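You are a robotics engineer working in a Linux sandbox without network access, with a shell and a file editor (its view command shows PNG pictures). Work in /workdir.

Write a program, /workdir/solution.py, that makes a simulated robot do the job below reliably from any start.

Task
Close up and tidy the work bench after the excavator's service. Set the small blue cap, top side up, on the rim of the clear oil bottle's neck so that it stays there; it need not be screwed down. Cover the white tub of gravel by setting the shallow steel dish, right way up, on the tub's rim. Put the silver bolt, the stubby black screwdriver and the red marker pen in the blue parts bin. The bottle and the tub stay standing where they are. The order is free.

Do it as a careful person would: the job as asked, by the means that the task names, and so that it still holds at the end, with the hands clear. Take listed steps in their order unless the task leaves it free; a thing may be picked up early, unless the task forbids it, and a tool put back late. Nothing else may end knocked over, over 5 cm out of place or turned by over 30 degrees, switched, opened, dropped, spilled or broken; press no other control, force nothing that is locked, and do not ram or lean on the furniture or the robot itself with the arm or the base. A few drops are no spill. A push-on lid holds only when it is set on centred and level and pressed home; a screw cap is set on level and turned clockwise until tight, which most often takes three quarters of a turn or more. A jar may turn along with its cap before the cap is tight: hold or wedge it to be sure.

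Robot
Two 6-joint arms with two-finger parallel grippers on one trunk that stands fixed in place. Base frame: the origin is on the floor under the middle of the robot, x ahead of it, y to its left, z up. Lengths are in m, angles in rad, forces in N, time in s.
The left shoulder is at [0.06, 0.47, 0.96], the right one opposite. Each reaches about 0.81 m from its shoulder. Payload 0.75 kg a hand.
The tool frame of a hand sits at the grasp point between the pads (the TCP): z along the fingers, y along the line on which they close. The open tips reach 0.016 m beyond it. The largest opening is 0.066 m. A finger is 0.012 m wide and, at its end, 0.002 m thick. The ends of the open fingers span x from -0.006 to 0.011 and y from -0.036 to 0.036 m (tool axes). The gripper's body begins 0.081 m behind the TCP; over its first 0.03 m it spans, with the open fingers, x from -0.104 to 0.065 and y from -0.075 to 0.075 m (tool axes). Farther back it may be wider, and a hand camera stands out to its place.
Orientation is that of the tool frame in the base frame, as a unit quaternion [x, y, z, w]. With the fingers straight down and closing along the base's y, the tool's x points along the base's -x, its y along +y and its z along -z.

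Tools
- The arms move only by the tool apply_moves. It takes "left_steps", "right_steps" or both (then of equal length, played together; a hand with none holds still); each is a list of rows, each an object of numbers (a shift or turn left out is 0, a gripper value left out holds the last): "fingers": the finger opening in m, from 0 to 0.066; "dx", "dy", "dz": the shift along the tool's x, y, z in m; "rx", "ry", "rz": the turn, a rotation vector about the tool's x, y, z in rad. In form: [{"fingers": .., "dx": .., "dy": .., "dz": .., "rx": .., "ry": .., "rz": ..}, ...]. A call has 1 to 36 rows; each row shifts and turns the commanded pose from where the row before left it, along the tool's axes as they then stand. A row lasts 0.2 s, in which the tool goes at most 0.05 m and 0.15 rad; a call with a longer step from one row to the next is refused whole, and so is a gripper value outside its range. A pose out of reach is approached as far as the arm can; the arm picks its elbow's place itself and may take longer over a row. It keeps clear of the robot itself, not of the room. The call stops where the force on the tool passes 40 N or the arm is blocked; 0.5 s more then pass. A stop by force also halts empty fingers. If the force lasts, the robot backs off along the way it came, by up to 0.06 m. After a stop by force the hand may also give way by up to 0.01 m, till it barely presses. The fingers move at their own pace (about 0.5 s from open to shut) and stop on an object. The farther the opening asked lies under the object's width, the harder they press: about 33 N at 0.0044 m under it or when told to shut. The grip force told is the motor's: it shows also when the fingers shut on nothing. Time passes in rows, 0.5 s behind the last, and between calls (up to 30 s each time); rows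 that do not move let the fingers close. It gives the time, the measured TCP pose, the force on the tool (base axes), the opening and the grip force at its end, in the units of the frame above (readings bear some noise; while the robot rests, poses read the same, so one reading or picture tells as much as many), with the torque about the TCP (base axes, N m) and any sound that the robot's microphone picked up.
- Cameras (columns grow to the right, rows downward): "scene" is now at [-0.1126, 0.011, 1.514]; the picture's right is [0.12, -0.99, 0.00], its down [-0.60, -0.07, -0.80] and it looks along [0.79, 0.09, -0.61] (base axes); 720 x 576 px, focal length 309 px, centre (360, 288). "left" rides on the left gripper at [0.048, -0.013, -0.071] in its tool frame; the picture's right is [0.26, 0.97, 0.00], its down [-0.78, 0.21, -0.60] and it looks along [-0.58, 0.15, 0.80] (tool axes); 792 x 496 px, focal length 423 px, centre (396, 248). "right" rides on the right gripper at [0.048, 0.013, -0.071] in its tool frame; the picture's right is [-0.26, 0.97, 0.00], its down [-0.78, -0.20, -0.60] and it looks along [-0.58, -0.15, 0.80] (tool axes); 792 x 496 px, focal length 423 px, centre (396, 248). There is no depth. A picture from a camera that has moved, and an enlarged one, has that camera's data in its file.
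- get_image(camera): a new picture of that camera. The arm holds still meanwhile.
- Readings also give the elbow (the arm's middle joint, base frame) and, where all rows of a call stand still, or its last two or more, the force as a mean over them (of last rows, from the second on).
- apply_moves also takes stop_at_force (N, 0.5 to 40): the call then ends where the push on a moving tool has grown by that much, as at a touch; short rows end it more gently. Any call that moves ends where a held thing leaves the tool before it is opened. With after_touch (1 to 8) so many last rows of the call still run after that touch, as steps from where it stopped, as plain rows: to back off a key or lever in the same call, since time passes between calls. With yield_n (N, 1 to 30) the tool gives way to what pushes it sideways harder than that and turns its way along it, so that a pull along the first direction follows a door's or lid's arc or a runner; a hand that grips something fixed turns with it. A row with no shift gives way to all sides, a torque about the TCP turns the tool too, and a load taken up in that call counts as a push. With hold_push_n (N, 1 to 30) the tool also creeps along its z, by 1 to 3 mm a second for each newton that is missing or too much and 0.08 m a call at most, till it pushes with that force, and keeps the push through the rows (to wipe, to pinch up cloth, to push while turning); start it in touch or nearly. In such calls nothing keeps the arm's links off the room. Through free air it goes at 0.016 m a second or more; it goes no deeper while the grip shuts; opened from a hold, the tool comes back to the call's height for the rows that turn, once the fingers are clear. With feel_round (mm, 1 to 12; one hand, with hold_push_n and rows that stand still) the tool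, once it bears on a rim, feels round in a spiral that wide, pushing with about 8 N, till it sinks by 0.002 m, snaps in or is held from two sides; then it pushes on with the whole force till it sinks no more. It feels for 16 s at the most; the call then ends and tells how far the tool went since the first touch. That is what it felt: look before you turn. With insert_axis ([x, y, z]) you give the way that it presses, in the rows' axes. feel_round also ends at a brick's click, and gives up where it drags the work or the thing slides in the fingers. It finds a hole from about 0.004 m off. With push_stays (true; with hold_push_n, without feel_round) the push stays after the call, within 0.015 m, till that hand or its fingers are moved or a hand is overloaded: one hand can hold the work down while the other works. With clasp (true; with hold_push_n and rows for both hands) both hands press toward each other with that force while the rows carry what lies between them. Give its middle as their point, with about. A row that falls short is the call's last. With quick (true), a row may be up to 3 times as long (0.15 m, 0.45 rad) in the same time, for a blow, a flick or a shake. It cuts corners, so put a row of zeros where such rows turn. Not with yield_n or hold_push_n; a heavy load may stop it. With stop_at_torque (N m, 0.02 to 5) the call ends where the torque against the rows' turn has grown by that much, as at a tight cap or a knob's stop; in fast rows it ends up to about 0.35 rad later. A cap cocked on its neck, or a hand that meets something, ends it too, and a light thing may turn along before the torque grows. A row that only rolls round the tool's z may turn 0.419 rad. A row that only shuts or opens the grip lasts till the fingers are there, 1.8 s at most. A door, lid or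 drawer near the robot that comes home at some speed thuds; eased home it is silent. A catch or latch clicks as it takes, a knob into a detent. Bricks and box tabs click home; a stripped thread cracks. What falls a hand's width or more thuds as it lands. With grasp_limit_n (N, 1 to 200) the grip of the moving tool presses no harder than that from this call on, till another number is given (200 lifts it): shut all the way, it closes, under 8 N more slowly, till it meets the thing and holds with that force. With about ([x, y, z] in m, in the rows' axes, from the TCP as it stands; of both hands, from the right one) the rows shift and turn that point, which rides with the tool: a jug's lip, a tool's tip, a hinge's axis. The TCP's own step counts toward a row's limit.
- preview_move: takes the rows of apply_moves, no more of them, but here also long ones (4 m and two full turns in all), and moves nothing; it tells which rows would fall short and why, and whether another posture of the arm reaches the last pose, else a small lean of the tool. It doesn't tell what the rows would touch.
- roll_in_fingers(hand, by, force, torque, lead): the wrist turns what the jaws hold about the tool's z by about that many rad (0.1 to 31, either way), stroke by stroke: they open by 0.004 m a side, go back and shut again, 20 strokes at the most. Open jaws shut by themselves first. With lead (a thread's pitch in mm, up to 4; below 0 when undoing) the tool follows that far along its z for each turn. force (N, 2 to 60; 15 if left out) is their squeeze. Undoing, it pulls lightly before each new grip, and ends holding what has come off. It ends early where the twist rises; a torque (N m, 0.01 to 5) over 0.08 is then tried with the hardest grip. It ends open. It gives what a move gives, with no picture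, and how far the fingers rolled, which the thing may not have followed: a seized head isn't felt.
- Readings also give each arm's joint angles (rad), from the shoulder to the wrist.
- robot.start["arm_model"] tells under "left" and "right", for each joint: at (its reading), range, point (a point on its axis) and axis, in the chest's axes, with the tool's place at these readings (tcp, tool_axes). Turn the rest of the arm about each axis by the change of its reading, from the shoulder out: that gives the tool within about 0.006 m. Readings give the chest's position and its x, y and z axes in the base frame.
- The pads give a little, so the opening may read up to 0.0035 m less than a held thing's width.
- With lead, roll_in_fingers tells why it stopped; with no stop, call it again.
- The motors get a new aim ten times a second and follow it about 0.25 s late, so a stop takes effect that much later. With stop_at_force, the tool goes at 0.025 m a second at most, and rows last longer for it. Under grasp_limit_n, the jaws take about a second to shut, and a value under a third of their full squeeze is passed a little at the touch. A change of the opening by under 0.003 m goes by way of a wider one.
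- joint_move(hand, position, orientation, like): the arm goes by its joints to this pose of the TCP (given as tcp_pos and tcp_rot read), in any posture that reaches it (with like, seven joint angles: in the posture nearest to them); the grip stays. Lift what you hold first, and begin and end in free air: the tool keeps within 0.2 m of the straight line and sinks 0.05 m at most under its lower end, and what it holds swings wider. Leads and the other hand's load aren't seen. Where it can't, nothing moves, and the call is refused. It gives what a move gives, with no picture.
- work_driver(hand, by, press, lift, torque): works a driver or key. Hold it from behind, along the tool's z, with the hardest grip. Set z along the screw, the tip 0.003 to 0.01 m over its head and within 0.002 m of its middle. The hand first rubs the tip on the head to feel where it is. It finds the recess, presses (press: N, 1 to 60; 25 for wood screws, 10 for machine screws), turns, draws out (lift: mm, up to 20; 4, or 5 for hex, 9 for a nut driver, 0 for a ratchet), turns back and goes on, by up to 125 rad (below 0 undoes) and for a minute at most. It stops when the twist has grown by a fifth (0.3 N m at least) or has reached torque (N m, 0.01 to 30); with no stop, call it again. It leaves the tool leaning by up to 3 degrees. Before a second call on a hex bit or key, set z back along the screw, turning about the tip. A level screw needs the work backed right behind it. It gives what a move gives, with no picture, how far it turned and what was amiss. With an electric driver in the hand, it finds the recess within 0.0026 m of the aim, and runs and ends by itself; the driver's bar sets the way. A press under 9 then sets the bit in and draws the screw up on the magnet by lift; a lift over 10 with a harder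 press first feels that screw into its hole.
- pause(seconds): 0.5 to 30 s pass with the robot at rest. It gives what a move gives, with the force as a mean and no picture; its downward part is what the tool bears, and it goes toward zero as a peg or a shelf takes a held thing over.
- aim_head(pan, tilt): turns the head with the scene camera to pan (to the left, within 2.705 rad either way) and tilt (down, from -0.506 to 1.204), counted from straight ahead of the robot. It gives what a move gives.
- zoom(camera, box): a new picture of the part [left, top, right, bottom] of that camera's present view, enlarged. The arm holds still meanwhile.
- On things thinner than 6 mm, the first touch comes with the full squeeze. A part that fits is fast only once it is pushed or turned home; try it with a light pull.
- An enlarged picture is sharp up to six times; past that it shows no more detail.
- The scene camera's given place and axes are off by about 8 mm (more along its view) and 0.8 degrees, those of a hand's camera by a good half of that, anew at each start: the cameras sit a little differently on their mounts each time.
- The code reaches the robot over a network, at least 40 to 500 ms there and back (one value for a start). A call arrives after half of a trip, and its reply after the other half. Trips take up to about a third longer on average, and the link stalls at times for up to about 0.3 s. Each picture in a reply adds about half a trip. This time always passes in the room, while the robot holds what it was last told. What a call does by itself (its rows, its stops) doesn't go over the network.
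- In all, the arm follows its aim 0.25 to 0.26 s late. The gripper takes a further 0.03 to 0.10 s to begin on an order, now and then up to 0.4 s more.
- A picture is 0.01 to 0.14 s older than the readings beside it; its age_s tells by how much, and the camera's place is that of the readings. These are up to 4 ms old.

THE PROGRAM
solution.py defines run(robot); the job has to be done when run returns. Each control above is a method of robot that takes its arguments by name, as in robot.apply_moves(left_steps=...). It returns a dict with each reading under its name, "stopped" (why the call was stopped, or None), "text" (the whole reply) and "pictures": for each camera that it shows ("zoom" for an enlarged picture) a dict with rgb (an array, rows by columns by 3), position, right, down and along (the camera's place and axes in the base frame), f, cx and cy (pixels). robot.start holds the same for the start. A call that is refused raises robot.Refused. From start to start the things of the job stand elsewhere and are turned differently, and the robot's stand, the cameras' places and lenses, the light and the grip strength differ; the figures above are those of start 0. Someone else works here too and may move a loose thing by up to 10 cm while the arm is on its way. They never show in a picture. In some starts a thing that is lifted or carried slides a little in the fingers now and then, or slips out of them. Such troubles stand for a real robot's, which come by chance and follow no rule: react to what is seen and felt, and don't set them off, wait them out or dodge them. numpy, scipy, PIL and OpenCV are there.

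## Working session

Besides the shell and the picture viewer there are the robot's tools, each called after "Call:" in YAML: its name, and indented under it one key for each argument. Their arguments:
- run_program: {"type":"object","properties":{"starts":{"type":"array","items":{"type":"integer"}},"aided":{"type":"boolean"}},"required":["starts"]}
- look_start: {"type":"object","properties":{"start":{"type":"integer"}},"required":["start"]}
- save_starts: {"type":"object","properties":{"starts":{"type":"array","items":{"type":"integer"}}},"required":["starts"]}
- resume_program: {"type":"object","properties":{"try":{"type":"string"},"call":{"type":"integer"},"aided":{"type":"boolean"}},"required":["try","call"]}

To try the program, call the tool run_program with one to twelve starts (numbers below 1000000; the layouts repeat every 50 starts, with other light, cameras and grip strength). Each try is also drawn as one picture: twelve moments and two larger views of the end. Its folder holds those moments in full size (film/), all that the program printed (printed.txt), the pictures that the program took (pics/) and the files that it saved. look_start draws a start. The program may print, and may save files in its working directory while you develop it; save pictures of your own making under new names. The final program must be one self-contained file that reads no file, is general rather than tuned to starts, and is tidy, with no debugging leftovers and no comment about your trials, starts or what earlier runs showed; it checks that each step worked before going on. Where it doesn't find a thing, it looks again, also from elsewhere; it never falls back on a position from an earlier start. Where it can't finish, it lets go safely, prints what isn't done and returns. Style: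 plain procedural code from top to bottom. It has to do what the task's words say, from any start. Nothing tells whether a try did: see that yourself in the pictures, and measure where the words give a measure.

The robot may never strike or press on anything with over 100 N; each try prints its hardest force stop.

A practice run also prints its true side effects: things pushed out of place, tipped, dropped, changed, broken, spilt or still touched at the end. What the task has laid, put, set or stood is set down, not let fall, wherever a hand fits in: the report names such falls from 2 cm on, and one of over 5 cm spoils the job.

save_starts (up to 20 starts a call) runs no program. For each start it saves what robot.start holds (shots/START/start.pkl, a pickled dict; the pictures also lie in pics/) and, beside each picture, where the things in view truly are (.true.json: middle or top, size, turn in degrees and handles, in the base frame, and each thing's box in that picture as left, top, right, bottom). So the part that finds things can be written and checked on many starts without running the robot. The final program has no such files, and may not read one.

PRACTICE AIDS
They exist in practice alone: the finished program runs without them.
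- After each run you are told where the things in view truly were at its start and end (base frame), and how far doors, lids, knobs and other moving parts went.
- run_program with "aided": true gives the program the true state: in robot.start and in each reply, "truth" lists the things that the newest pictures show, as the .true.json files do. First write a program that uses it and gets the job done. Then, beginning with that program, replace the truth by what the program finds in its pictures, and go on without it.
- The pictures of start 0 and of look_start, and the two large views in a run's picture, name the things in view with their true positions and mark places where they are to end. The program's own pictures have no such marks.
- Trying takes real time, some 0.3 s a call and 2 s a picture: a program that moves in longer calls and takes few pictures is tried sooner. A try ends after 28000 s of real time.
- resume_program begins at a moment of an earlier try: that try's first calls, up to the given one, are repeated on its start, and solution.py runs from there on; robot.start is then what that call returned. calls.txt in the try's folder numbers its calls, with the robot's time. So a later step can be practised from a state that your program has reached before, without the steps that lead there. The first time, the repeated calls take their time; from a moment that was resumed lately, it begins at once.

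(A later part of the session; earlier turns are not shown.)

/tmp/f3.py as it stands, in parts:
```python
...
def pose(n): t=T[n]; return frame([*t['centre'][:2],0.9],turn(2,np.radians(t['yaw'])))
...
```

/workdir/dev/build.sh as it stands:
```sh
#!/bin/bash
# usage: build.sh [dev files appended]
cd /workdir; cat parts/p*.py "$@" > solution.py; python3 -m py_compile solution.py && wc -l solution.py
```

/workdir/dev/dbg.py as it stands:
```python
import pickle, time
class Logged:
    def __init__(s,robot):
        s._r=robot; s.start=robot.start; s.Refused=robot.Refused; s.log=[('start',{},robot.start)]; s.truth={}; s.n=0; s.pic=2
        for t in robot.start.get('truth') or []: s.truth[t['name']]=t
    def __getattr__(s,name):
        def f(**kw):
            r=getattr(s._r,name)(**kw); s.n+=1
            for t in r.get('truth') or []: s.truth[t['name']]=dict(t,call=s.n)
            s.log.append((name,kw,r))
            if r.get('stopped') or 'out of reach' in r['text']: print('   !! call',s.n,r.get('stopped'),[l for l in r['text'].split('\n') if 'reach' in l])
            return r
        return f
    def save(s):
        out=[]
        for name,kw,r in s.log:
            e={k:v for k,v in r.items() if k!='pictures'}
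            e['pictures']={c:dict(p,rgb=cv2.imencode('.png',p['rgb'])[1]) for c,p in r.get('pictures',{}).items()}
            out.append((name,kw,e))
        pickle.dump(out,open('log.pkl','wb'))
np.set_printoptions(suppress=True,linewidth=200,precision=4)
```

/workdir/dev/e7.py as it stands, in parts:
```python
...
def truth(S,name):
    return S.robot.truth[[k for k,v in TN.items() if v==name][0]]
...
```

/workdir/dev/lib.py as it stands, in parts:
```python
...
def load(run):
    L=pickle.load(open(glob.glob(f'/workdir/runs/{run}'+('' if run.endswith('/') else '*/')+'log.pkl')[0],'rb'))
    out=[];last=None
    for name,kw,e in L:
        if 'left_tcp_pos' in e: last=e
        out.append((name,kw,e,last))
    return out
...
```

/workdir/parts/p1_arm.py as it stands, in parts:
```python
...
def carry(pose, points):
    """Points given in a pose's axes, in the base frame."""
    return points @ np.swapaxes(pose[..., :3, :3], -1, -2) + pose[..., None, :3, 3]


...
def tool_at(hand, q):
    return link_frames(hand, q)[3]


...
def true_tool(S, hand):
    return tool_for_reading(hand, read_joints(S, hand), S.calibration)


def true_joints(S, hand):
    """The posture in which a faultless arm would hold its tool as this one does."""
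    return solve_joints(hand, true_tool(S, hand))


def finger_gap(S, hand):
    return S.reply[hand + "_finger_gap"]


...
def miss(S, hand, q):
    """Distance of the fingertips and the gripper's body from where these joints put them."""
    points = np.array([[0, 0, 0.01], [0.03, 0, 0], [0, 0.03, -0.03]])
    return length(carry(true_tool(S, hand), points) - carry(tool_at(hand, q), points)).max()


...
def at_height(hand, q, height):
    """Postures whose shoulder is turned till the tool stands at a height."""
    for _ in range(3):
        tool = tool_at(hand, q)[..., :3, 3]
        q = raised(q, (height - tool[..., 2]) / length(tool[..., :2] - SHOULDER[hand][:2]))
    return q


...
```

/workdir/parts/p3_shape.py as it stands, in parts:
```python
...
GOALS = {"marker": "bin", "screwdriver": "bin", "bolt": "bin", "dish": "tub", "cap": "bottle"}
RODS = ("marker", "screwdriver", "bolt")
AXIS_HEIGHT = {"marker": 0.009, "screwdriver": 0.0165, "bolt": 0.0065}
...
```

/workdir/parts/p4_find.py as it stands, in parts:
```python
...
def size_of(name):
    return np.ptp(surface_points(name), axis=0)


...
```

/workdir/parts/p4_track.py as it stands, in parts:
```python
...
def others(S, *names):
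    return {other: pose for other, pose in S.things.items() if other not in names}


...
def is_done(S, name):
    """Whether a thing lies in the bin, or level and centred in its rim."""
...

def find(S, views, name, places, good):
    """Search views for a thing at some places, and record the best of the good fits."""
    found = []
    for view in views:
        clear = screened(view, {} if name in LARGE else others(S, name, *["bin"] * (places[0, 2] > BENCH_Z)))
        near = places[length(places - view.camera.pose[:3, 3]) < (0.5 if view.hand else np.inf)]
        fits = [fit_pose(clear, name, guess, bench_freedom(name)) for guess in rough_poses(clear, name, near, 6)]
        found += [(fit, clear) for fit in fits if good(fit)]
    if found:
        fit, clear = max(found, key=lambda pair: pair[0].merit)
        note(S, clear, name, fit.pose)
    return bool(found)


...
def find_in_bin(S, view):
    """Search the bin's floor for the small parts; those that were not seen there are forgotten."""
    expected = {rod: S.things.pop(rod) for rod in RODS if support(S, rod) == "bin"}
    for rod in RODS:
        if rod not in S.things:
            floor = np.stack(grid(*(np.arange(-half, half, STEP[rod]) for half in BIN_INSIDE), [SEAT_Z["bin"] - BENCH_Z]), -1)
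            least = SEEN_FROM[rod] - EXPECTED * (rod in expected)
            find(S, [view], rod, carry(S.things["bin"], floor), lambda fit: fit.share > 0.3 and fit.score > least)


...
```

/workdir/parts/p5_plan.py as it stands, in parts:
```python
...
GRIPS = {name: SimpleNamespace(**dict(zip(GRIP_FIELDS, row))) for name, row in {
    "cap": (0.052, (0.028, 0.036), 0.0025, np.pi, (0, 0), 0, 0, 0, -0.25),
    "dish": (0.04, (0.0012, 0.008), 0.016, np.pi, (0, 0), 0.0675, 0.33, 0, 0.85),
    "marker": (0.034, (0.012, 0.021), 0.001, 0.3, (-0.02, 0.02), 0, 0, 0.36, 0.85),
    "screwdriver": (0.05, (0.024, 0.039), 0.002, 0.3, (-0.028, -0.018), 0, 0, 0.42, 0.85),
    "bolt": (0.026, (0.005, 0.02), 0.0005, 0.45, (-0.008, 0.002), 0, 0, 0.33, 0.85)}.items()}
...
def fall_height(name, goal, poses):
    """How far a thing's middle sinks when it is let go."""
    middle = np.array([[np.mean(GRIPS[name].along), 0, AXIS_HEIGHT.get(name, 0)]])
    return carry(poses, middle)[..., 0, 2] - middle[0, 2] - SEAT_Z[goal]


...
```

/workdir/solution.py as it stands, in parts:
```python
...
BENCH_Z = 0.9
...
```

```bash
cd /workdir && cat > dev/trace.py <<'EOF'
TN={'lid':'cap','bottle of hydraulic oil':'bottle','steel parts dish':'dish','tub of model gravel':'tub','marker pen':'marker','parts bin':'bin','stubby screwdriver':'screwdriver','bolt':'bolt'}
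import sys as _sys
_G=SimpleNamespace(robot=None,S=None)
def _t(name):
    t=_G.robot.truth.get([k for k,v in TN.items() if v==name][0]) if name in TN.values() else None
    return t
def _tr(name):
    t=_t(name)
    return '' if not t else 'T[%s %.3f %.3f %.3f yaw %d tilt %d @%d]'%(name,*t['centre'],t['yaw'],t['tilt'],t.get('call',0))
def _err(name,pose):
    t=_t(name)
    if not t: return 'at %s'%pose[:3,3].round(3)
    c=carry(pose,np.array([[0,0,AXIS_HEIGHT.get(name) or size_of(name)[2]/2]]))[0]
    a=(np.degrees(np.arctan2(pose[1,0],pose[0,0]))-t['yaw']+(90 if name=='bin' else 0)+180)%360-180 if name in RODS+('bin',) else 0
    return 'err %s yaw %.0f tilt %.0f/%d'%(((c-t['centre'])*1000).round(1),a,np.degrees(np.arccos(np.clip(pose[2,2],-1,1))),t['tilt'])
def _p(*a): print('  %4d'%_G.robot.n,*a)
def _wrap(fn,after=None,before=None):
    f=globals()[fn]
    def g(*a,**k):
        if before: before(*a,**k)
        r=f(*a,**k)
        if after: after(r,*a,**k)
        return r
    globals()[fn]=g
def _caller():
    f=_sys._getframe(2); names=[]
    while f and len(names)<3:
        if f.f_code.co_name not in('g','<lambda>','look','_caller','<listcomp>'): names.append(f.f_code.co_name)
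        f=f.f_back
    return '<'.join(names[:2])
def _tag(r,S,hand):
    _G.robot.log[-1][1]['tag']=_caller(); _G.robot.log[-1][1]['state']=pickle.dumps(dict(things=S.things,calibration=S.calibration,load=S.load))
def _keep(S,*a,**k):
    _G.S=S; _G.robot.states[_G.robot.n]=pickle.dumps({k:v for k,v in vars(S).items() if k not in('robot','map','scene','ties','fingertips','reply')})
_wrap('hand_shot',_tag)
_wrap('expect',lambda r,S,view,name,*a:(view.hand or not r.there or r.score<SEEN_FROM[name]) and _p('expect',name,view.hand,'sc %.2f sh %.2f'%(r.score,r.share),'there' if r.there else 'GONE' if r.gone else 'hidden',_err(name,r.pose)))
_f0=find
def find(S,views,name,places,good):
    fits=[]
    def g2(fit): fits.append(fit); return good(fit)
    r=_f0(S,views,name,places,g2); fits.sort(key=lambda f:-f.merit)
    _p('find',name,len(views),views[0].hand if views else '',_err(name,S.things[name]) if r else 'NOT FOUND '+_tr(name),' | '.join('%.2f/%.2f/%.1f%s'%(f.score,f.share,f.on_bench,'*'*int(good(f))) for f in fits[:3]))
    return r
_wrap('find_on_rim',lambda r,S,view,name:_p('on rim',name,_err(name,S.things[name]) if name in S.things else 'NOT FOUND',is_done(S,name),_tr(name),_tr(GOALS[name])))
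_fp=fit_pose
def fit_pose(view,name,pose,freedom):
    r=_fp(view,name,pose,freedom); _G.fit=r
    if name=='neck': _p('neck sc %.2f sh %.2f'%(r.score,r.share),((r.pose-pose)[:3,3]*1000).round(1))
    return r
_wrap('see_load',lambda r,S,view,plan:_p('load',plan.name,r[1],'sc %.2f sh %.2f'%(_G.fit.score,_G.fit.share),_err(plan.name,r[0]),'gap',finger_gap(S,plan.hand),(np.linalg.inv(plan.hold)[:3,3]*1000).round(1)))
_wrap('lower',lambda r,S,hand,h,*a:_p('lower left %.1f'%(r*1000),_tr(_G.name),_tr(GOALS[_G.name]) if S.load.size else ''))
def _aim(r,S,hand,target,point,*a):
    e=(carry(tool_at(hand,at_height(hand,true_joints(S,hand),target[2,3])),point[None])-carry(target,point[None]))[0,:2]
    _p('aim',(e*1000).round(1),'above %.1f'%(1000*(true_tool(S,hand)-target)[2,3]))
_wrap('take_aim',_aim)
def _plan(r,S,name):
    _G.name=name; print('PLAN',_G.robot.n,name,r.hand,r.goal,'%.1f'%r.cost,r.numbers.round(2),_tr(name))
_wrap('choose_transfer',_plan)
_wrap('plan_placing',lambda r,S,plan:plan.goal in('bin','bench') and _p('placing',plan.numbers[5:11].round(3),'fall %.0f'%(1000*fall_height(plan.name,plan.goal,plan.target))))
_wrap('let_go',lambda r,S,plan:_p('let go',_tr(plan.name),_tr(GOALS[plan.name])))
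_wrap('check_grip',None,lambda S,plan:GRIPS[plan.name].width[0]<finger_gap(S,plan.hand)<GRIPS[plan.name].width[1] or _p('gap',finger_gap(S,plan.hand),_tr(plan.name)))
_wrap('move_to',lambda r,S,hand,q,*a:miss(S,hand,q)>0.012 and _p('miss %.0f'%(1000*miss(S,hand,q))))
_wrap('survey',lambda r,S,*a:(_keep(S),_p('survey',[n for n in GOALS if is_done(S,n)],'missing',[n for n in TN.values() if n not in S.things],'cpu %.0f'%time.process_time(),'t',S.reply['time'])))
_run=run
def run(robot):
    _G.robot=Logged(robot); _G.robot.states={}
    try: _run(_G.robot)
    finally:
        _G.robot.save(); pickle.dump(_G.robot.states,open('states.pkl','wb'))
        if _G.S: pickle.dump(_G.S.calibration,open('cal.pkl','wb'))
EOF
python3 - <<'EOF'
p='/workdir/dev/dbg.py'; s=open(p).read()
s=s.replace("cv2.imencode('.png',p['rgb'])[1]","cv2.imencode('.jpg',p['rgb'],[cv2.IMWRITE_JPEG_QUALITY,97,cv2.IMWRITE_JPEG_SAMPLING_FACTOR,cv2.IMWRITE_JPEG_SAMPLING_FACTOR_444])[1]")
open(p,'w').write(s)
EOF
dev/build.sh dev/dbg.py dev/trace.py; df -h /workdir | tail -1; du -sh runs
```

```text
1677 solution.py
/dev/vda        252G  2.5G   79G   4% /
793M	runs
```

Call:
run_program:
  starts: [3]
  aided: true

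```text
start 3: the program crashed; ended at 81 s after 42 calls; force stops 0; side effects: none; picture: runs/010_start3/film.png
truly, at the start (base frame, m): lid middle [0.44, -0.4, 0.908], turned -90.0 degrees; bottle of hydraulic oil middle [0.532, -0.3, 0.994], turned 35.0 degrees; steel parts dish middle [0.52, 0.06, 0.921], turned -90.0 degrees; tub of model gravel middle [0.493, -0.106, 0.943], turned -25.0 degrees; marker pen middle [0.428, 0.427, 0.909], turned -103.0 degrees; parts bin middle [0.388, 0.248, 0.962], turned 94.0 degrees; stubby screwdriver middle [0.365, 0.046, 0.916], turned 59.0 degrees; bolt middle [0.304, -0.029, 0.909], turned 178.0 degrees; kitchen scale tare button middle [0.534, 0.455, 0.919], slid to -0.0 (shut 0.0, open 0.002); kitchen scale middle [0.62, 0.51, 0.909], turned -90.0 degrees; left bench drawer middle [0.418, 0.315, 0.789], slid to 0.0 (shut 0.0, open 0.34); right bench drawer middle [0.418, -0.27, 0.789], slid to 0.0 (shut 0.0, open 0.34)
truly, at the end (base frame, m): lid middle [0.44, -0.4, 0.908], turned -90.0 degrees; bottle of hydraulic oil middle [0.532, -0.3, 0.994], turned 35.0 degrees; steel parts dish middle [0.52, 0.06, 0.921], turned -90.0 degrees; tub of model gravel middle [0.493, -0.106, 0.943], turned -25.0 degrees; marker pen middle [0.428, 0.427, 0.909], turned -103.0 degrees; parts bin middle [0.388, 0.248, 0.962], turned 94.0 degrees; stubby screwdriver middle [0.365, 0.046, 0.916], turned 59.0 degrees; bolt middle [0.304, -0.029, 0.909], turned 178.0 degrees; kitchen scale tare button middle [0.534, 0.455, 0.919], slid to -0.0 (shut 0.0, open 0.002); kitchen scale middle [0.62, 0.51, 0.909], turned -90.0 degrees; left bench drawer middle [0.418, 0.315, 0.789], slid to 0.0 (shut 0.0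, open 0.34)
truly, parts that move: kitchen scale tare button slides from 0 (shut) to 2 (open) mm: -0 at the start, -0 to -0 on the way, -0 at the end; left bench drawer slides from 0 (shut) to 340 (open) mm: 0 at the start, 0 to 0 on the way, 0 at the end; right bench drawer slides from 0 (shut) to 340 (open) mm: 0 at the start, 0 to 0 on the way, 0 at the end; charger start key slides from 0 (shut) to 2 (open) mm: -0 at the start, -0 to -0 on the way, -0 at the end; oil flow dial turns from -120 (shut) to 120 (open) degrees: 0 at the start, 0 to 0 on the way, 0 at the end; transmitter power switch slides from -12 (shut) to 0 (open) mm: -0 at the start, -0 to -0 on the way, -0 at the end; right stick turns from 0 (shut) to 25 (open) degrees: 0 at the start, 0 to 0 on the way, 0 at the end; left stick turns from 0 (shut) to 25 (open) degrees: 0 at the start, 0 to 0 on the way, 0 at the end
    42 find bin 1 None err [ 3.5 -3.9  0.5] yaw -0 tilt 0/0 0.81/1.00/0.7* | 0.80/1.00/0.7* | 0.72/1.00/0.7*
    42 find tub 1 None err [ 1.3 -4.2 -0.5] yaw 0 tilt 0/0 0.79/1.00/1.0* | 0.36/1.00/0.6 | 0.30/1.00/0.3
    42 find bottle 1 None err [-0.1 -4.4  0. ] yaw 0 tilt 0/0 0.79/1.00/0.9* | 0.79/1.00/0.9* | 0.78/1.00/0.9*
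    42 find dish 1 None err [ 2.2 -3.8  0. ] yaw 0 tilt 0/0 0.69/1.00/0.5* | 0.34/1.00/0.4 | 0.32/1.00/0.3
Traceback (most recent call last):
  File "solution.py", line 1674, in run
    try: _run(_G.robot)
         ~~~~^^^^^^^^^^
  File "solution.py", line 1578, in run
    survey(S, calibrate(S))
    ~~~~~~^^^^^^^^^^^^^^^^^
  File "solution.py", line 1628, in g
    r=f(*a,**k)
  File "solution.py", line 1376, in survey
    elif name not in S.things and not find_on_bench(S, [view], name):
                                      ~~~~~~~~~~~~~^^^^^^^^^^^^^^^^^
  File "solution.py", line 947, in find_on_bench
    return find(S, views, name, places,
  File "solution.py", line 1648, in find
    r=_f0(S,views,name,places,g2); fits.sort(key=lambda f:-f.merit)
  File "solution.py", line 932, in find
    clear = screened(view, {} if name in LARGE else others(S, name, *["bin"] * (places[0, 2] > BENCH_Z)))
                                                                     ~~~~~~~~^~~~~~~~~~~~~~~~~~~~~~~~~~
TypeError: can't multiply sequence by non-int of type 'numpy.bool'
```

```bash
cd /workdir && cat > dev/sub.py <<'EOF'
def sub(p,a,b):
    p='/workdir/'+p; s=open(p).read(); assert a in s,(p,a); open(p,'w').write(s.replace(a,b))
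def cut(p,a,b,new):
    p='/workdir/'+p; s=open(p).read(); i=s.index(a); j=s.index(b,i) if b else len(s); open(p,'w').write(s[:i]+new+s[j:])
EOF
python3 - <<'EOF'
exec(open('/workdir/dev/sub.py').read())
sub('parts/p4_track.py','def find(S, views, name, places, good):','def find(S, views, name, places, good, within=None):')
sub('parts/p4_track.py','others(S, name, *["bin"] * (places[0, 2] > BENCH_Z))','others(S, name, within)')
sub('parts/p4_track.py','fit.score > least)','fit.score > least, "bin")')
sub('dev/trace.py','def find(S,views,name,places,good):','def find(S,views,name,places,good,*a):')
sub('dev/trace.py','places,g2)','places,g2,*a)')
EOF
dev/build.sh dev/dbg.py dev/trace.py; pip list 2>/dev/null | grep -i -E "flake|lint|ruff"
```

```text
1677 solution.py
```

Call:
run_program:
  starts: [3]
  aided: true

```text
start 3: the program ran to its end; ended at 636 s after 361 calls; force stops 2, the hardest at 45 N; side effects: nut dish bolt8 was dropped, not set down; bolt was let fall 16 cm into its place; picture: runs/011_start3/film.png
truly, at the start (base frame, m): lid middle [0.44, -0.4, 0.908], turned -90.0 degrees; bottle of hydraulic oil middle [0.532, -0.3, 0.994], turned 35.0 degrees; steel parts dish middle [0.52, 0.06, 0.921], turned -90.0 degrees; tub of model gravel middle [0.493, -0.106, 0.943], turned -25.0 degrees; marker pen middle [0.428, 0.427, 0.909], turned -103.0 degrees; parts bin middle [0.388, 0.248, 0.962], turned 94.0 degrees; stubby screwdriver middle [0.365, 0.046, 0.916], turned 59.0 degrees; bolt middle [0.304, -0.029, 0.909], turned 178.0 degrees; kitchen scale tare button middle [0.534, 0.455, 0.919], slid to -0.0 (shut 0.0, open 0.002); kitchen scale middle [0.62, 0.51, 0.909], turned -90.0 degrees; left bench drawer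 middle [0.418, 0.315, 0.789], slid to 0.0 (shut 0.0, open 0.34); right bench drawer middle [0.418, -0.27, 0.789], slid to 0.0 (shut 0.0, open 0.34)
truly, at the end (base frame, m): lid middle [0.532, -0.3, 1.086], turned -78.0 degrees; bottle of hydraulic oil middle [0.532, -0.3, 0.994], turned 35.0 degrees; steel parts dish middle [0.495, -0.098, 0.996], turned -111.0 degrees; tub of model gravel middle [0.493, -0.106, 0.943], turned -25.0 degrees; marker pen middle [0.386, 0.261, 0.913], turned -42.0 degrees; parts bin middle [0.373, 0.277, 0.962], turned 91.0 degrees; stubby screwdriver middle [0.336, 0.272, 0.92], turned 106.0 degrees; bolt middle [0.454, 0.278, 0.909], turned 175.0 degrees; kitchen scale tare button middle [0.534, 0.455, 0.919], slid to -0.0 (shut 0.0, open 0.002); kitchen scale middle [0.62, 0.51, 0.909], turned -90.0 degrees
truly, parts that move: kitchen scale tare button slides from 0 (shut) to 2 (open) mm: -0 at the start, -0 to -0 on the way, -0 at the end; left bench drawer slides from 0 (shut) to 340 (open) mm: 0 at the start, 0 to 0 on the way, 0 at the end; right bench drawer slides from 0 (shut) to 340 (open) mm: 0 at the start, 0 to 0 on the way, 0 at the end; charger start key slides from 0 (shut) to 2 (open) mm: -0 at the start, -0 to -0 on the way, -0 at the end; oil flow dial turns from -120 (shut) to 120 (open) degrees: 0 at the start, 0 to 0 on the way, 0 at the end; transmitter power switch slides from -12 (shut) to 0 (open) mm: -0 at the start, -0 to -0 on the way, -0 at the end; right stick turns from 0 (shut) to 25 (open) degrees: 0 at the start, 0 to 0 on the way, 0 at the end; left stick turns from 0 (shut) to 25 (open) degrees: 0 at the start, 0 to 0 on the way, 0 at the end
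495 -0.098 0.997 yaw -111 tilt 1 @299] T[tub 0.493 -0.106 0.942 yaw -25 tilt 0 @299]
   301 let go T[dish 0.495 -0.098 0.996 yaw -111 tilt 0 @301] T[tub 0.493 -0.106 0.943 yaw -25 tilt 0 @301]
   306 on rim dish err [ 4.5 -3.6 -0.6] yaw 0 tilt 1/0 True T[dish 0.495 -0.098 0.996 yaw -111 tilt 0 @306] T[tub 0.493 -0.106 0.943 yaw -25 tilt 0 @306]
   315 expect tub None sc 0.86 sh 0.30 hidden err [ 2.4 -4.3 -0.5] yaw 0 tilt 0/0
   315 survey ['marker', 'screwdriver', 'bolt', 'dish'] missing [] cpu 144 t 569.9
PLAN 315 cap right bottle 0.2 [ 0.04 -0.45 -0.25 -0.39  0.    0.    0.    0.21  0.    0.    0.    0.  ] T[cap 0.440 -0.400 0.908 yaw -90 tilt 0 @315]
   318 expect cap right sc 0.76 sh 1.00 there err [ 0.4 -3.6  0. ] yaw 0 tilt 0/0
   320 aim [0.1 0.7] above 9.1
   321 expect cap right sc 0.78 sh 1.00 there err [ 0.4 -3.6  0. ] yaw 0 tilt 0/0
   324 lower left -1.1 T[cap 0.440 -0.400 0.908 yaw -90 tilt 0 @324] 
   327 load cap True sc 0.78 sh 1.00 err [-0.5 -3.7  0.9] yaw 0 tilt 1/1 gap 0.0322 [ 5.3  0.1 16.1]
   331 load cap True sc 0.72 sh 1.00 err [ 0.5 -4.2  1.2] yaw 0 tilt 8/8 gap 0.0322 [ 5.4  0.1 15.7]
   331 expect bottle right sc 0.83 sh 0.74 there err [ 0.9 -4.3  0. ] yaw 0 tilt 0/0
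   333 load cap True sc 0.68 sh 1.00 err [-0.4 -5.   1.1] yaw 0 tilt 0/0 gap 0.0322 [ 5.4  0.1 15.7]
   334 aim [ 0.  -0.3] above 12.3
   335 load cap True sc 0.68 sh 1.00 err [ 0.3 -4.7  1.1] yaw 0 tilt 2/2 gap 0.0322 [ 5.4  0.1 15.7]
   335 neck sc 0.89 sh 0.57 [-0.6  0.   1.1]
   337 lower left 8.1 T[cap 0.530 -0.301 1.107 yaw -78 tilt 2 @337] T[bottle 0.532 -0.300 0.994 yaw 35 tilt 0 @337]
   339 aim [-0.   0.1] above 11.2
   340 load cap True sc 0.68 sh 1.00 err [ 0.6 -4.6  2. ] yaw 0 tilt 1/2 gap 0.0322 [ 5.4  0.1 15.7]
   340 neck sc 0.89 sh 0.57 [-0.6 -0.3  1.2]
   342 lower left 7.6 T[cap 0.529 -0.301 1.106 yaw -78 tilt 2 @342] T[bottle 0.532 -0.300 0.994 yaw 35 tilt 0 @342]
   342 aim [-0.1 -0.3] above 10.6
   346 lower left 0.5 T[cap 0.533 -0.299 1.090 yaw -78 tilt 0 @346] T[bottle 0.532 -0.300 0.994 yaw 35 tilt 0 @346]
   348 let go T[cap 0.532 -0.300 1.086 yaw -78 tilt 0 @348] T[bottle 0.532 -0.300 0.994 yaw 35 tilt 0 @348]
   352 on rim cap err [ 1.1 -4.4  1.3] yaw 0 tilt 1/0 True T[cap 0.532 -0.300 1.086 yaw -78 tilt 0 @352] T[bottle 0.532 -0.300 0.994 yaw 35 tilt 0 @352]
   361 expect tub None sc 0.86 sh 0.30 hidden err [ 2.5 -4.2 -0.5] yaw 0 tilt 0/0
   361 survey ['marker', 'screwdriver', 'bolt', 'dish', 'cap'] missing [] cpu 156 t 632.9
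All done.
```

```bash
cd /workdir && cut -c1-220 runs/011_start3/printed.txt | head -120
```

```text
    42 find bin 1 None err [ 3.9 -3.6  0.5] yaw -0 tilt 0/0 0.80/1.00/0.7* | 0.72/1.00/0.7* | 0.47/1.00/0.7
    42 find tub 1 None err [ 2.  -4.  -0.5] yaw 0 tilt 0/0 0.79/1.00/1.0* | 0.37/1.00/0.6 | 0.29/1.00/0.3
    42 find bottle 1 None err [ 0.8 -4.6  0. ] yaw 0 tilt 0/0 0.79/1.00/0.9* | 0.79/1.00/0.9* | 0.64/1.00/0.9*
    42 find dish 1 None err [ 2.8 -3.7  0. ] yaw 0 tilt 0/0 0.70/1.00/0.5* | 0.33/1.00/0.2 | 0.33/1.00/0.3
    42 find marker 1 None NOT FOUND T[marker 0.428 0.427 0.909 yaw -103 tilt 0 @42] 0.88/0.73/1.0 | 0.63/0.95/1.0 | 0.40/1.00/0.2
    42 find marker 10 left err [ 6.6 -2.7  0. ] yaw -1 tilt 0/0 0.79/1.00/0.9* | 0.58/0.94/0.7 | 0.57/1.00/0.9
    42 find screwdriver 1 None err [ 2.8 -2.9 -2.2] yaw -3 tilt 9/0 0.74/1.00/1.0* | 0.54/1.00/1.0 | 0.39/1.00/0.3
    42 find bolt 1 None err [ 0.6 -2.7 -2.5] yaw 1 tilt 0/0 0.72/1.00/1.0* | 0.58/1.00/1.0* | 0.48/1.00/1.0
    42 find cap 1 None err [-0.1 -4.3  0. ] yaw 0 tilt 0/0 0.80/1.00/0.9* | 0.26/1.00/0.0 | 0.26/1.00/0.0
    42 survey [] missing [] cpu 42 t 69.7
PLAN 42 marker left bin 2.9 [ 0.53 -0.46 -0.42  0.42  0.01  0.02 -0.    2.17  0.24  0.13  0.    0.  ] T[marker 0.428 0.427 0.909 yaw -103 tilt 0 @42]
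    46 expect marker left sc 0.82 sh 0.56 there err [ 7.8 -2.5  0. ] yaw -1 tilt 0/0
    52 aim [0.1 0.1] above 6.4
    53 expect marker left sc 0.83 sh 0.47 there err [ 7.2 -2.4  0. ] yaw -0 tilt 0/0
    57 lower left -1.2 T[marker 0.428 0.427 0.909 yaw -103 tilt 0 @57] 
    60 load marker False sc 0.54 sh 0.21 err [ 7.1 -1.8 -0.3] yaw -0 tilt 1/4 gap 0.0157 [18.2  0.  11.4]
    60 placing [ 0.025 -0.002  2.168  0.231  0.126  0.002] fall 10
    64 load marker True sc 0.71 sh 0.25 err [ 4.5 -4.7 -0.4] yaw -1 tilt 53/51 gap 0.0157 [18.1  0.2 11.4]
    64 expect bin left sc 0.86 sh 0.41 there err [-0.9 -4.   0.5] yaw 0 tilt 0/0
    64 placing [ 0.026  0.003 -0.953  0.214  0.135  0.002] fall 11
    67 load marker False sc 0.62 sh 0.20 err [ 4.7 -0.6  0.3] yaw -1 tilt 15/17 gap 0.0157 [18.1  0.2 11.4]
    67 expect bin left sc 0.92 sh 0.00 hidden err [ 6.4 -2.9  0.5] yaw 0 tilt 0/0
    68 load marker False sc 0.70 sh 0.10 err [ 4.5 -0.5 -0.3] yaw -1 tilt 15/17 gap 0.0157 [18.1  0.2 11.4]
    72 aim [-0.2 -0.8] above 6.3
    75 lower left -1.3 T[marker 0.407 0.247 0.921 yaw -50 tilt 17 @75] T[bin 0.388 0.248 0.962 yaw 94 tilt 0 @75]
    77 let go T[marker 0.408 0.248 0.913 yaw -51 tilt 18 @77] T[bin 0.388 0.248 0.962 yaw 94 tilt 0 @77]
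    81 expect bin left sc 0.85 sh 0.70 there err [ 2.6 -3.1  0.5] yaw 0 tilt 0/0
    81 find marker 1 left err [ 4.8 -1.3  0. ] yaw -0 tilt 0/18 0.78/1.00/0.0* | 0.62/0.86/0.1 | 0.54/1.00/0.0
    90 survey ['marker'] missing [] cpu 57 t 183.4
PLAN 90 screwdriver left bin 1.5 [-0.52  0.12 -0.1   0.5  -0.03 -0.05 -0.01  1.56  0.32  0.14  0.01  0.  ] T[screwdriver 0.365 0.046 0.916 yaw 59 tilt 0 @90]
    94 expect screwdriver left sc 0.85 sh 0.52 there err [ 4.8 -1.4 -1. ] yaw -2 tilt 3/0
    96 expect screwdriver left sc 0.82 sh 0.65 there err [ 4.3 -1.6 -1.7] yaw -1 tilt 6/0
    98 aim [-0.  -0.3] above 3.8
    99 expect screwdriver left sc 0.68 sh 0.55 there err [ 3.9 -1.  -1.3] yaw -1 tilt 4/0
   101 lower left -1.3 T[screwdriver 0.365 0.046 0.916 yaw 59 tilt 0 @101] 
   104 load screwdriver True sc 0.89 sh 0.42 err [ 3.8 -2.2 -3.6] yaw -1 tilt 8/2 gap 0.0337 [28.4  0.7 16.4]
   104 placing [-0.029 -0.001  1.703  0.034 -0.018  0.002] fall 2
   107 load screwdriver True sc 0.78 sh 0.42 err [ 3.6 -2.2 -2.4] yaw 2 tilt 27/30 gap 0.0337 [28.8  0.4 15.1]
   107 expect bin left sc 0.90 sh 0.19 hidden err [ 2.9 -3.4  0.5] yaw -0 tilt 0/0
   107 find bin 1 left NOT FOUND T[bin 0.388 0.248 0.962 yaw 94 tilt 0 @107] 0.68/0.30/0.0 | 0.64/0.31/0.0 | 0.64/0.31/0.0
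Trying again: the bin is not where it was.
   108 placing [-0.039 -0.014  1.496  0.153  0.255  0.002] fall 6
   110 load screwdriver True sc 0.83 sh 0.42 err [ 8.  -1.6 -1.2] yaw -1 tilt 29/34 gap 0.0337 [28.8  1.5 15.1]
   110 expect bin left sc 0.79 sh 0.44 there err [ 1.3 -3.8  0.5] yaw 1 tilt 0/0
   110 placing [-0.027 -0.005  1.727  0.006 -0.004  0.003] fall 3
   112 load screwdriver True sc 0.87 sh 0.42 err [ 5.6 -1.9 -2.4] yaw -2 tilt 19/12 gap 0.0337 [28.8  1.5 15.1]
   112 expect bin left sc 0.84 sh 0.23 hidden err [ 3.  -2.8  0.5] yaw 0 tilt 0/0
   114 load screwdriver True sc 0.82 sh 0.44 err [ 5.1 -4.3 -4.2] yaw -1 tilt 2/7 gap 0.0335 [26.3  2.  17.1]
   118 aim [ 0.2 -0.5] above 4.8
   122 lower left -1.3 T[screwdriver 0.357 0.240 0.925 yaw 104 tilt 10 @122] T[bin 0.388 0.248 0.962 yaw 94 tilt 0 @122]
   124 let go T[screwdriver 0.354 0.242 0.920 yaw 104 tilt 0 @124] T[bin 0.388 0.248 0.962 yaw 94 tilt 0 @124]
   128 expect bin left sc 0.89 sh 0.49 there err [ 2.5 -4.1  0.5] yaw -0 tilt 0/0
   128 find marker 1 left err [ 5.5 -1.5  0. ] yaw -0 tilt 0/18 0.83/0.85/0.1* | 0.65/0.87/0.0* | 0.57/0.92/0.0
   128 find screwdriver 1 left err [ 5.5 -2.8 -1.2] yaw -1 tilt 6/0 0.87/1.00/0.0* | 0.47/1.00/0.0 | 0.43/1.00/0.0
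   137 survey ['marker', 'screwdriver'] missing [] cpu 75 t 265.3
PLAN 137 bolt left bin 1.8 [-0.25  0.51 -0.07  0.01 -0.    0.06  0.03 -1.81  0.06  0.07  0.    0.  ] T[bolt 0.304 -0.029 0.909 yaw 178 tilt 0 @137]
   141 expect bolt left sc 0.77 sh 1.00 there err [ 1.1 -2.7 -2.5] yaw 1 tilt 0/0
   147 aim [ 1.2 -0. ] above 10.2
   148 expect bolt left sc 0.73 sh 0.97 there err [ 0.9 -2.9 -2.5] yaw 0 tilt 0/0
   149 lower left 9.9 T[bolt 0.304 -0.029 0.909 yaw 178 tilt 0 @149] 
Starting over: the fingers do not get down round the bolt.
   150 let go T[bolt 0.304 -0.029 0.909 yaw 178 tilt 0 @150] T[bin 0.388 0.248 0.962 yaw 94 tilt 0 @150]
   160 survey ['marker', 'screwdriver'] missing [] cpu 81 t 297.9
PLAN 160 bolt left bin 1.8 [-0.25  0.51 -0.07  0.01 -0.    0.06  0.03 -1.81  0.06  0.07  0.    0.  ] T[bolt 0.304 -0.029 0.909 yaw 178 tilt 0 @160]
   163 expect bolt left sc 0.79 sh 1.00 there err [ 1.1 -2.7 -2.5] yaw 1 tilt 0/0
   165 aim [0.2 0.8] above 7.8
   166 expect bolt left sc 0.71 sh 1.00 there err [ 1.1 -2.5 -2.5] yaw 1 tilt 0/0
   168 lower left 6.9 T[bolt 0.304 -0.029 0.909 yaw 178 tilt 0 @168] 
Starting over: the fingers do not get down round the bolt.
   169 let go T[bolt 0.304 -0.029 0.909 yaw 178 tilt 0 @169] T[bin 0.388 0.248 0.962 yaw 94 tilt 0 @169]
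   180 survey ['marker', 'screwdriver'] missing [] cpu 86 t 325.4
PLAN 180 bolt left bin 1.8 [-0.28  0.6  -0.06  0.15 -0.    0.06  0.03 -1.8   0.07  0.07  0.    0.  ] T[bolt 0.304 -0.029 0.909 yaw 178 tilt 0 @180]
   183 expect bolt left sc 0.78 sh 1.00 there err [ 1.1 -2.9 -2.5] yaw 1 tilt 0/0
   190 aim [-0.1  0.4] above -0.1
   191 expect bolt left sc 0.69 sh 1.00 there err [ 1.1 -2.7 -2.5] yaw 1 tilt 0/0
   191 lower left -0.1 T[bolt 0.304 -0.029 0.909 yaw 178 tilt 0 @191] 
   194 load bolt True sc 0.70 sh 0.55 err [ 2.6 -2.4 -5.2] yaw 0 tilt 5/0 gap 0.0084 [ 3.4  0.8 19.4]
   194 placing [ 0.068  0.024 -1.574  0.166  0.039  0.009] fall 11
   196 load bolt False sc 0.54 sh 0.57 err [ 8.6 -5.3 -4.4] yaw 3 tilt 28/33 gap 0.0084 [ 3.4  0.8 19.4]
   196 expect bin left sc 0.86 sh 0.61 there err [ 0.5 -3.9  0.5] yaw -0 tilt 0/0
   196 placing [ 0.068  0.024 -1.576  0.166  0.039  0.009] fall 11
   198 load bolt True sc 0.65 sh 0.58 err [ 7.5 -3.8 -5.7] yaw 5 tilt 8/12 gap 0.0084 [ 3.3  0.2 20.1]
   198 expect bin left sc 0.92 sh 0.07 hidden err [ 3.5 -6.   0.5] yaw -0 tilt 0/0
   200 load bolt True sc 0.70 sh 0.52 err [  7.3   7.8 -18.3] yaw 10 tilt 38/11 gap 0.0084 [-11.8   2.2  32.5]
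   !! call 202 stopped in row 3 (left hand): the force on the tool passed its limit at 45 N (the readings are from after the stop); the commanded pose is now the measured one []
Trying again: the left arm was stopped: stopped in row 3 (left hand): the force on the tool passed its limit at 45 N (the readings are from after the stop); the commanded pose is now the measured one.
   203 placing [ 0.071  0.011  1.59  -0.175  0.252  0.002] fall 8
   206 load bolt True sc 0.65 sh 0.64 err [  9.7 -10.5  -5.2] yaw -30 tilt 51/27 gap 0.0084 [-10.1   3.5  16.1]
   206 expect bin left sc 0.42 sh 0.40 GONE err [  2.1 -34.1   0.5] yaw -1 tilt 0/0
   206 find bin 1 left NOT FOUND T[bin 0.385 0.275 0.962 yaw 93 tilt 0 @206] 0.65/0.22/0.7 | 0.52/0.38/0.3 | 0.50/0.39/0.3
Trying again: the bin is not where it was.
   207 placing [ 0.066  0.004  1.56  -0.121  0.703  0.002] fall 20
   210 load bolt True sc 0.64 sh 0.57 err [  4.9 -10.1   3.8] yaw -45 tilt 65/23 gap 0.0085 [-8.9  2.1  4.7]
   210 expect bin left sc 0.24 sh 0.57 GONE err [  2.4 -38.4   0.5] yaw -1 tilt 0/0
   210 find bin 1 left NOT FOUND T[bin 0.385 0.275 0.962 yaw 93 tilt 0 @210] 0.80/0.15/0.0 | 0.78/0.15/0.0 | 0.50/0.38/0.3
Trying again: the bin is not where it was.
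   211 placing [ 0.014 -0.011 -1.749 -0.125  0.788  0.013] fall 33
   213 load bolt False sc 0.55 sh 0.55 err [3.3 3.4 1.2] yaw 46 tilt 64/38 gap 0.0085 [-8.9  2.1  4.7]
   213 expect bin left sc 0.42 sh 0.38 GONE err [  0.1 -26.8   0.5] yaw -4 tilt 0/0
   213 find bin 1 left err [ 0.2 -3.4  0.5] yaw -0 tilt 0/0 0.75/0.48/1.0* | 0.74/0.42/1.0* | 0.54/0.52/0.2
   213 placing [ 0.024 -0.006 -1.873 -0.225  0.8    0.014] fall 34
   215 load bolt True sc 0.58 sh 0.53 err [ 3.6 15.1  3.8] yaw 93 tilt 88/36 gap 0.0085 [-19.4   2.3  -3.2]
   215 expect bin left sc 0.76 sh 0.35 there err [ 1.6 -2.9  0.5] yaw -1 tilt 0/0
   215 placing [ 0.021  0.027  1.338 -0.201  0.8    0.008] fall 28
   217 load bolt True sc 0.62 sh 0.53 err [ 11.9  -6.8 -14. ] yaw -20 tilt 41/56 gap 0.0085 [-17.6   4.4  14.6]
   217 expect bin left sc 0.91 sh 0.07 hidden err [ 1.4 -0.8  0.5] yaw 1 tilt 0/0
   218 miss 15
   219 load bolt False sc 0.50 sh 0.50 err [ 11.6  -5.4 -14.5] yaw -15 tilt 37/59 gap 0.0085 [-17.6   4.4  14.6]
   !! call 221 stopped in row 3 (left hand): the force on the tool passed its limit at 45 N (the readings are from after the stop); the commanded pose is now the measured one []
Trying again: the left arm was stopped: stopped in row 3 (left hand): the force on the tool passed its limit at 45 N (the readings are from after the stop); the commanded pose is now the measured one.
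Trying again: no way to set the bolt down as it is held.
Trying again: no way to set the bolt down as it is held.
Trying again: no way to set the bolt down as it is held.
Starting over: there is no place for the bolt.
   227 let go T[bolt 0.454 0.278 0.909 yaw 175 tilt 172 @227] T[bin 0.373 0.277 0.962 yaw 91 tilt 0 @227]
   236 find bolt 1 None NOT FOUND T[bolt 0.454 0.278 0.909 yaw 175 tilt 172 @236] 0.44/1.00/0.1 | 0.43/1.00/0.0 | 0.43/1.00/0.0
   236 find bolt 0  NOT FOUND T[bolt 0.454 0.278 0.909 yaw 175 tilt 172 @236] 
   236 survey ['marker', 'screwdriver'] missing ['bolt'] cpu 122 t 443.6
   239 expect bin left sc 0.89 sh 0.76 there err [ 3.4 -3.2  0.5] yaw -0 tilt 0/0
   239 find marker 1 left err [ 5.1 -1.2  0. ] yaw -1 tilt 0/18 0.83/1.00/0.1* | 0.62/0.95/0.1 | 0.59/1.00/0.1
```

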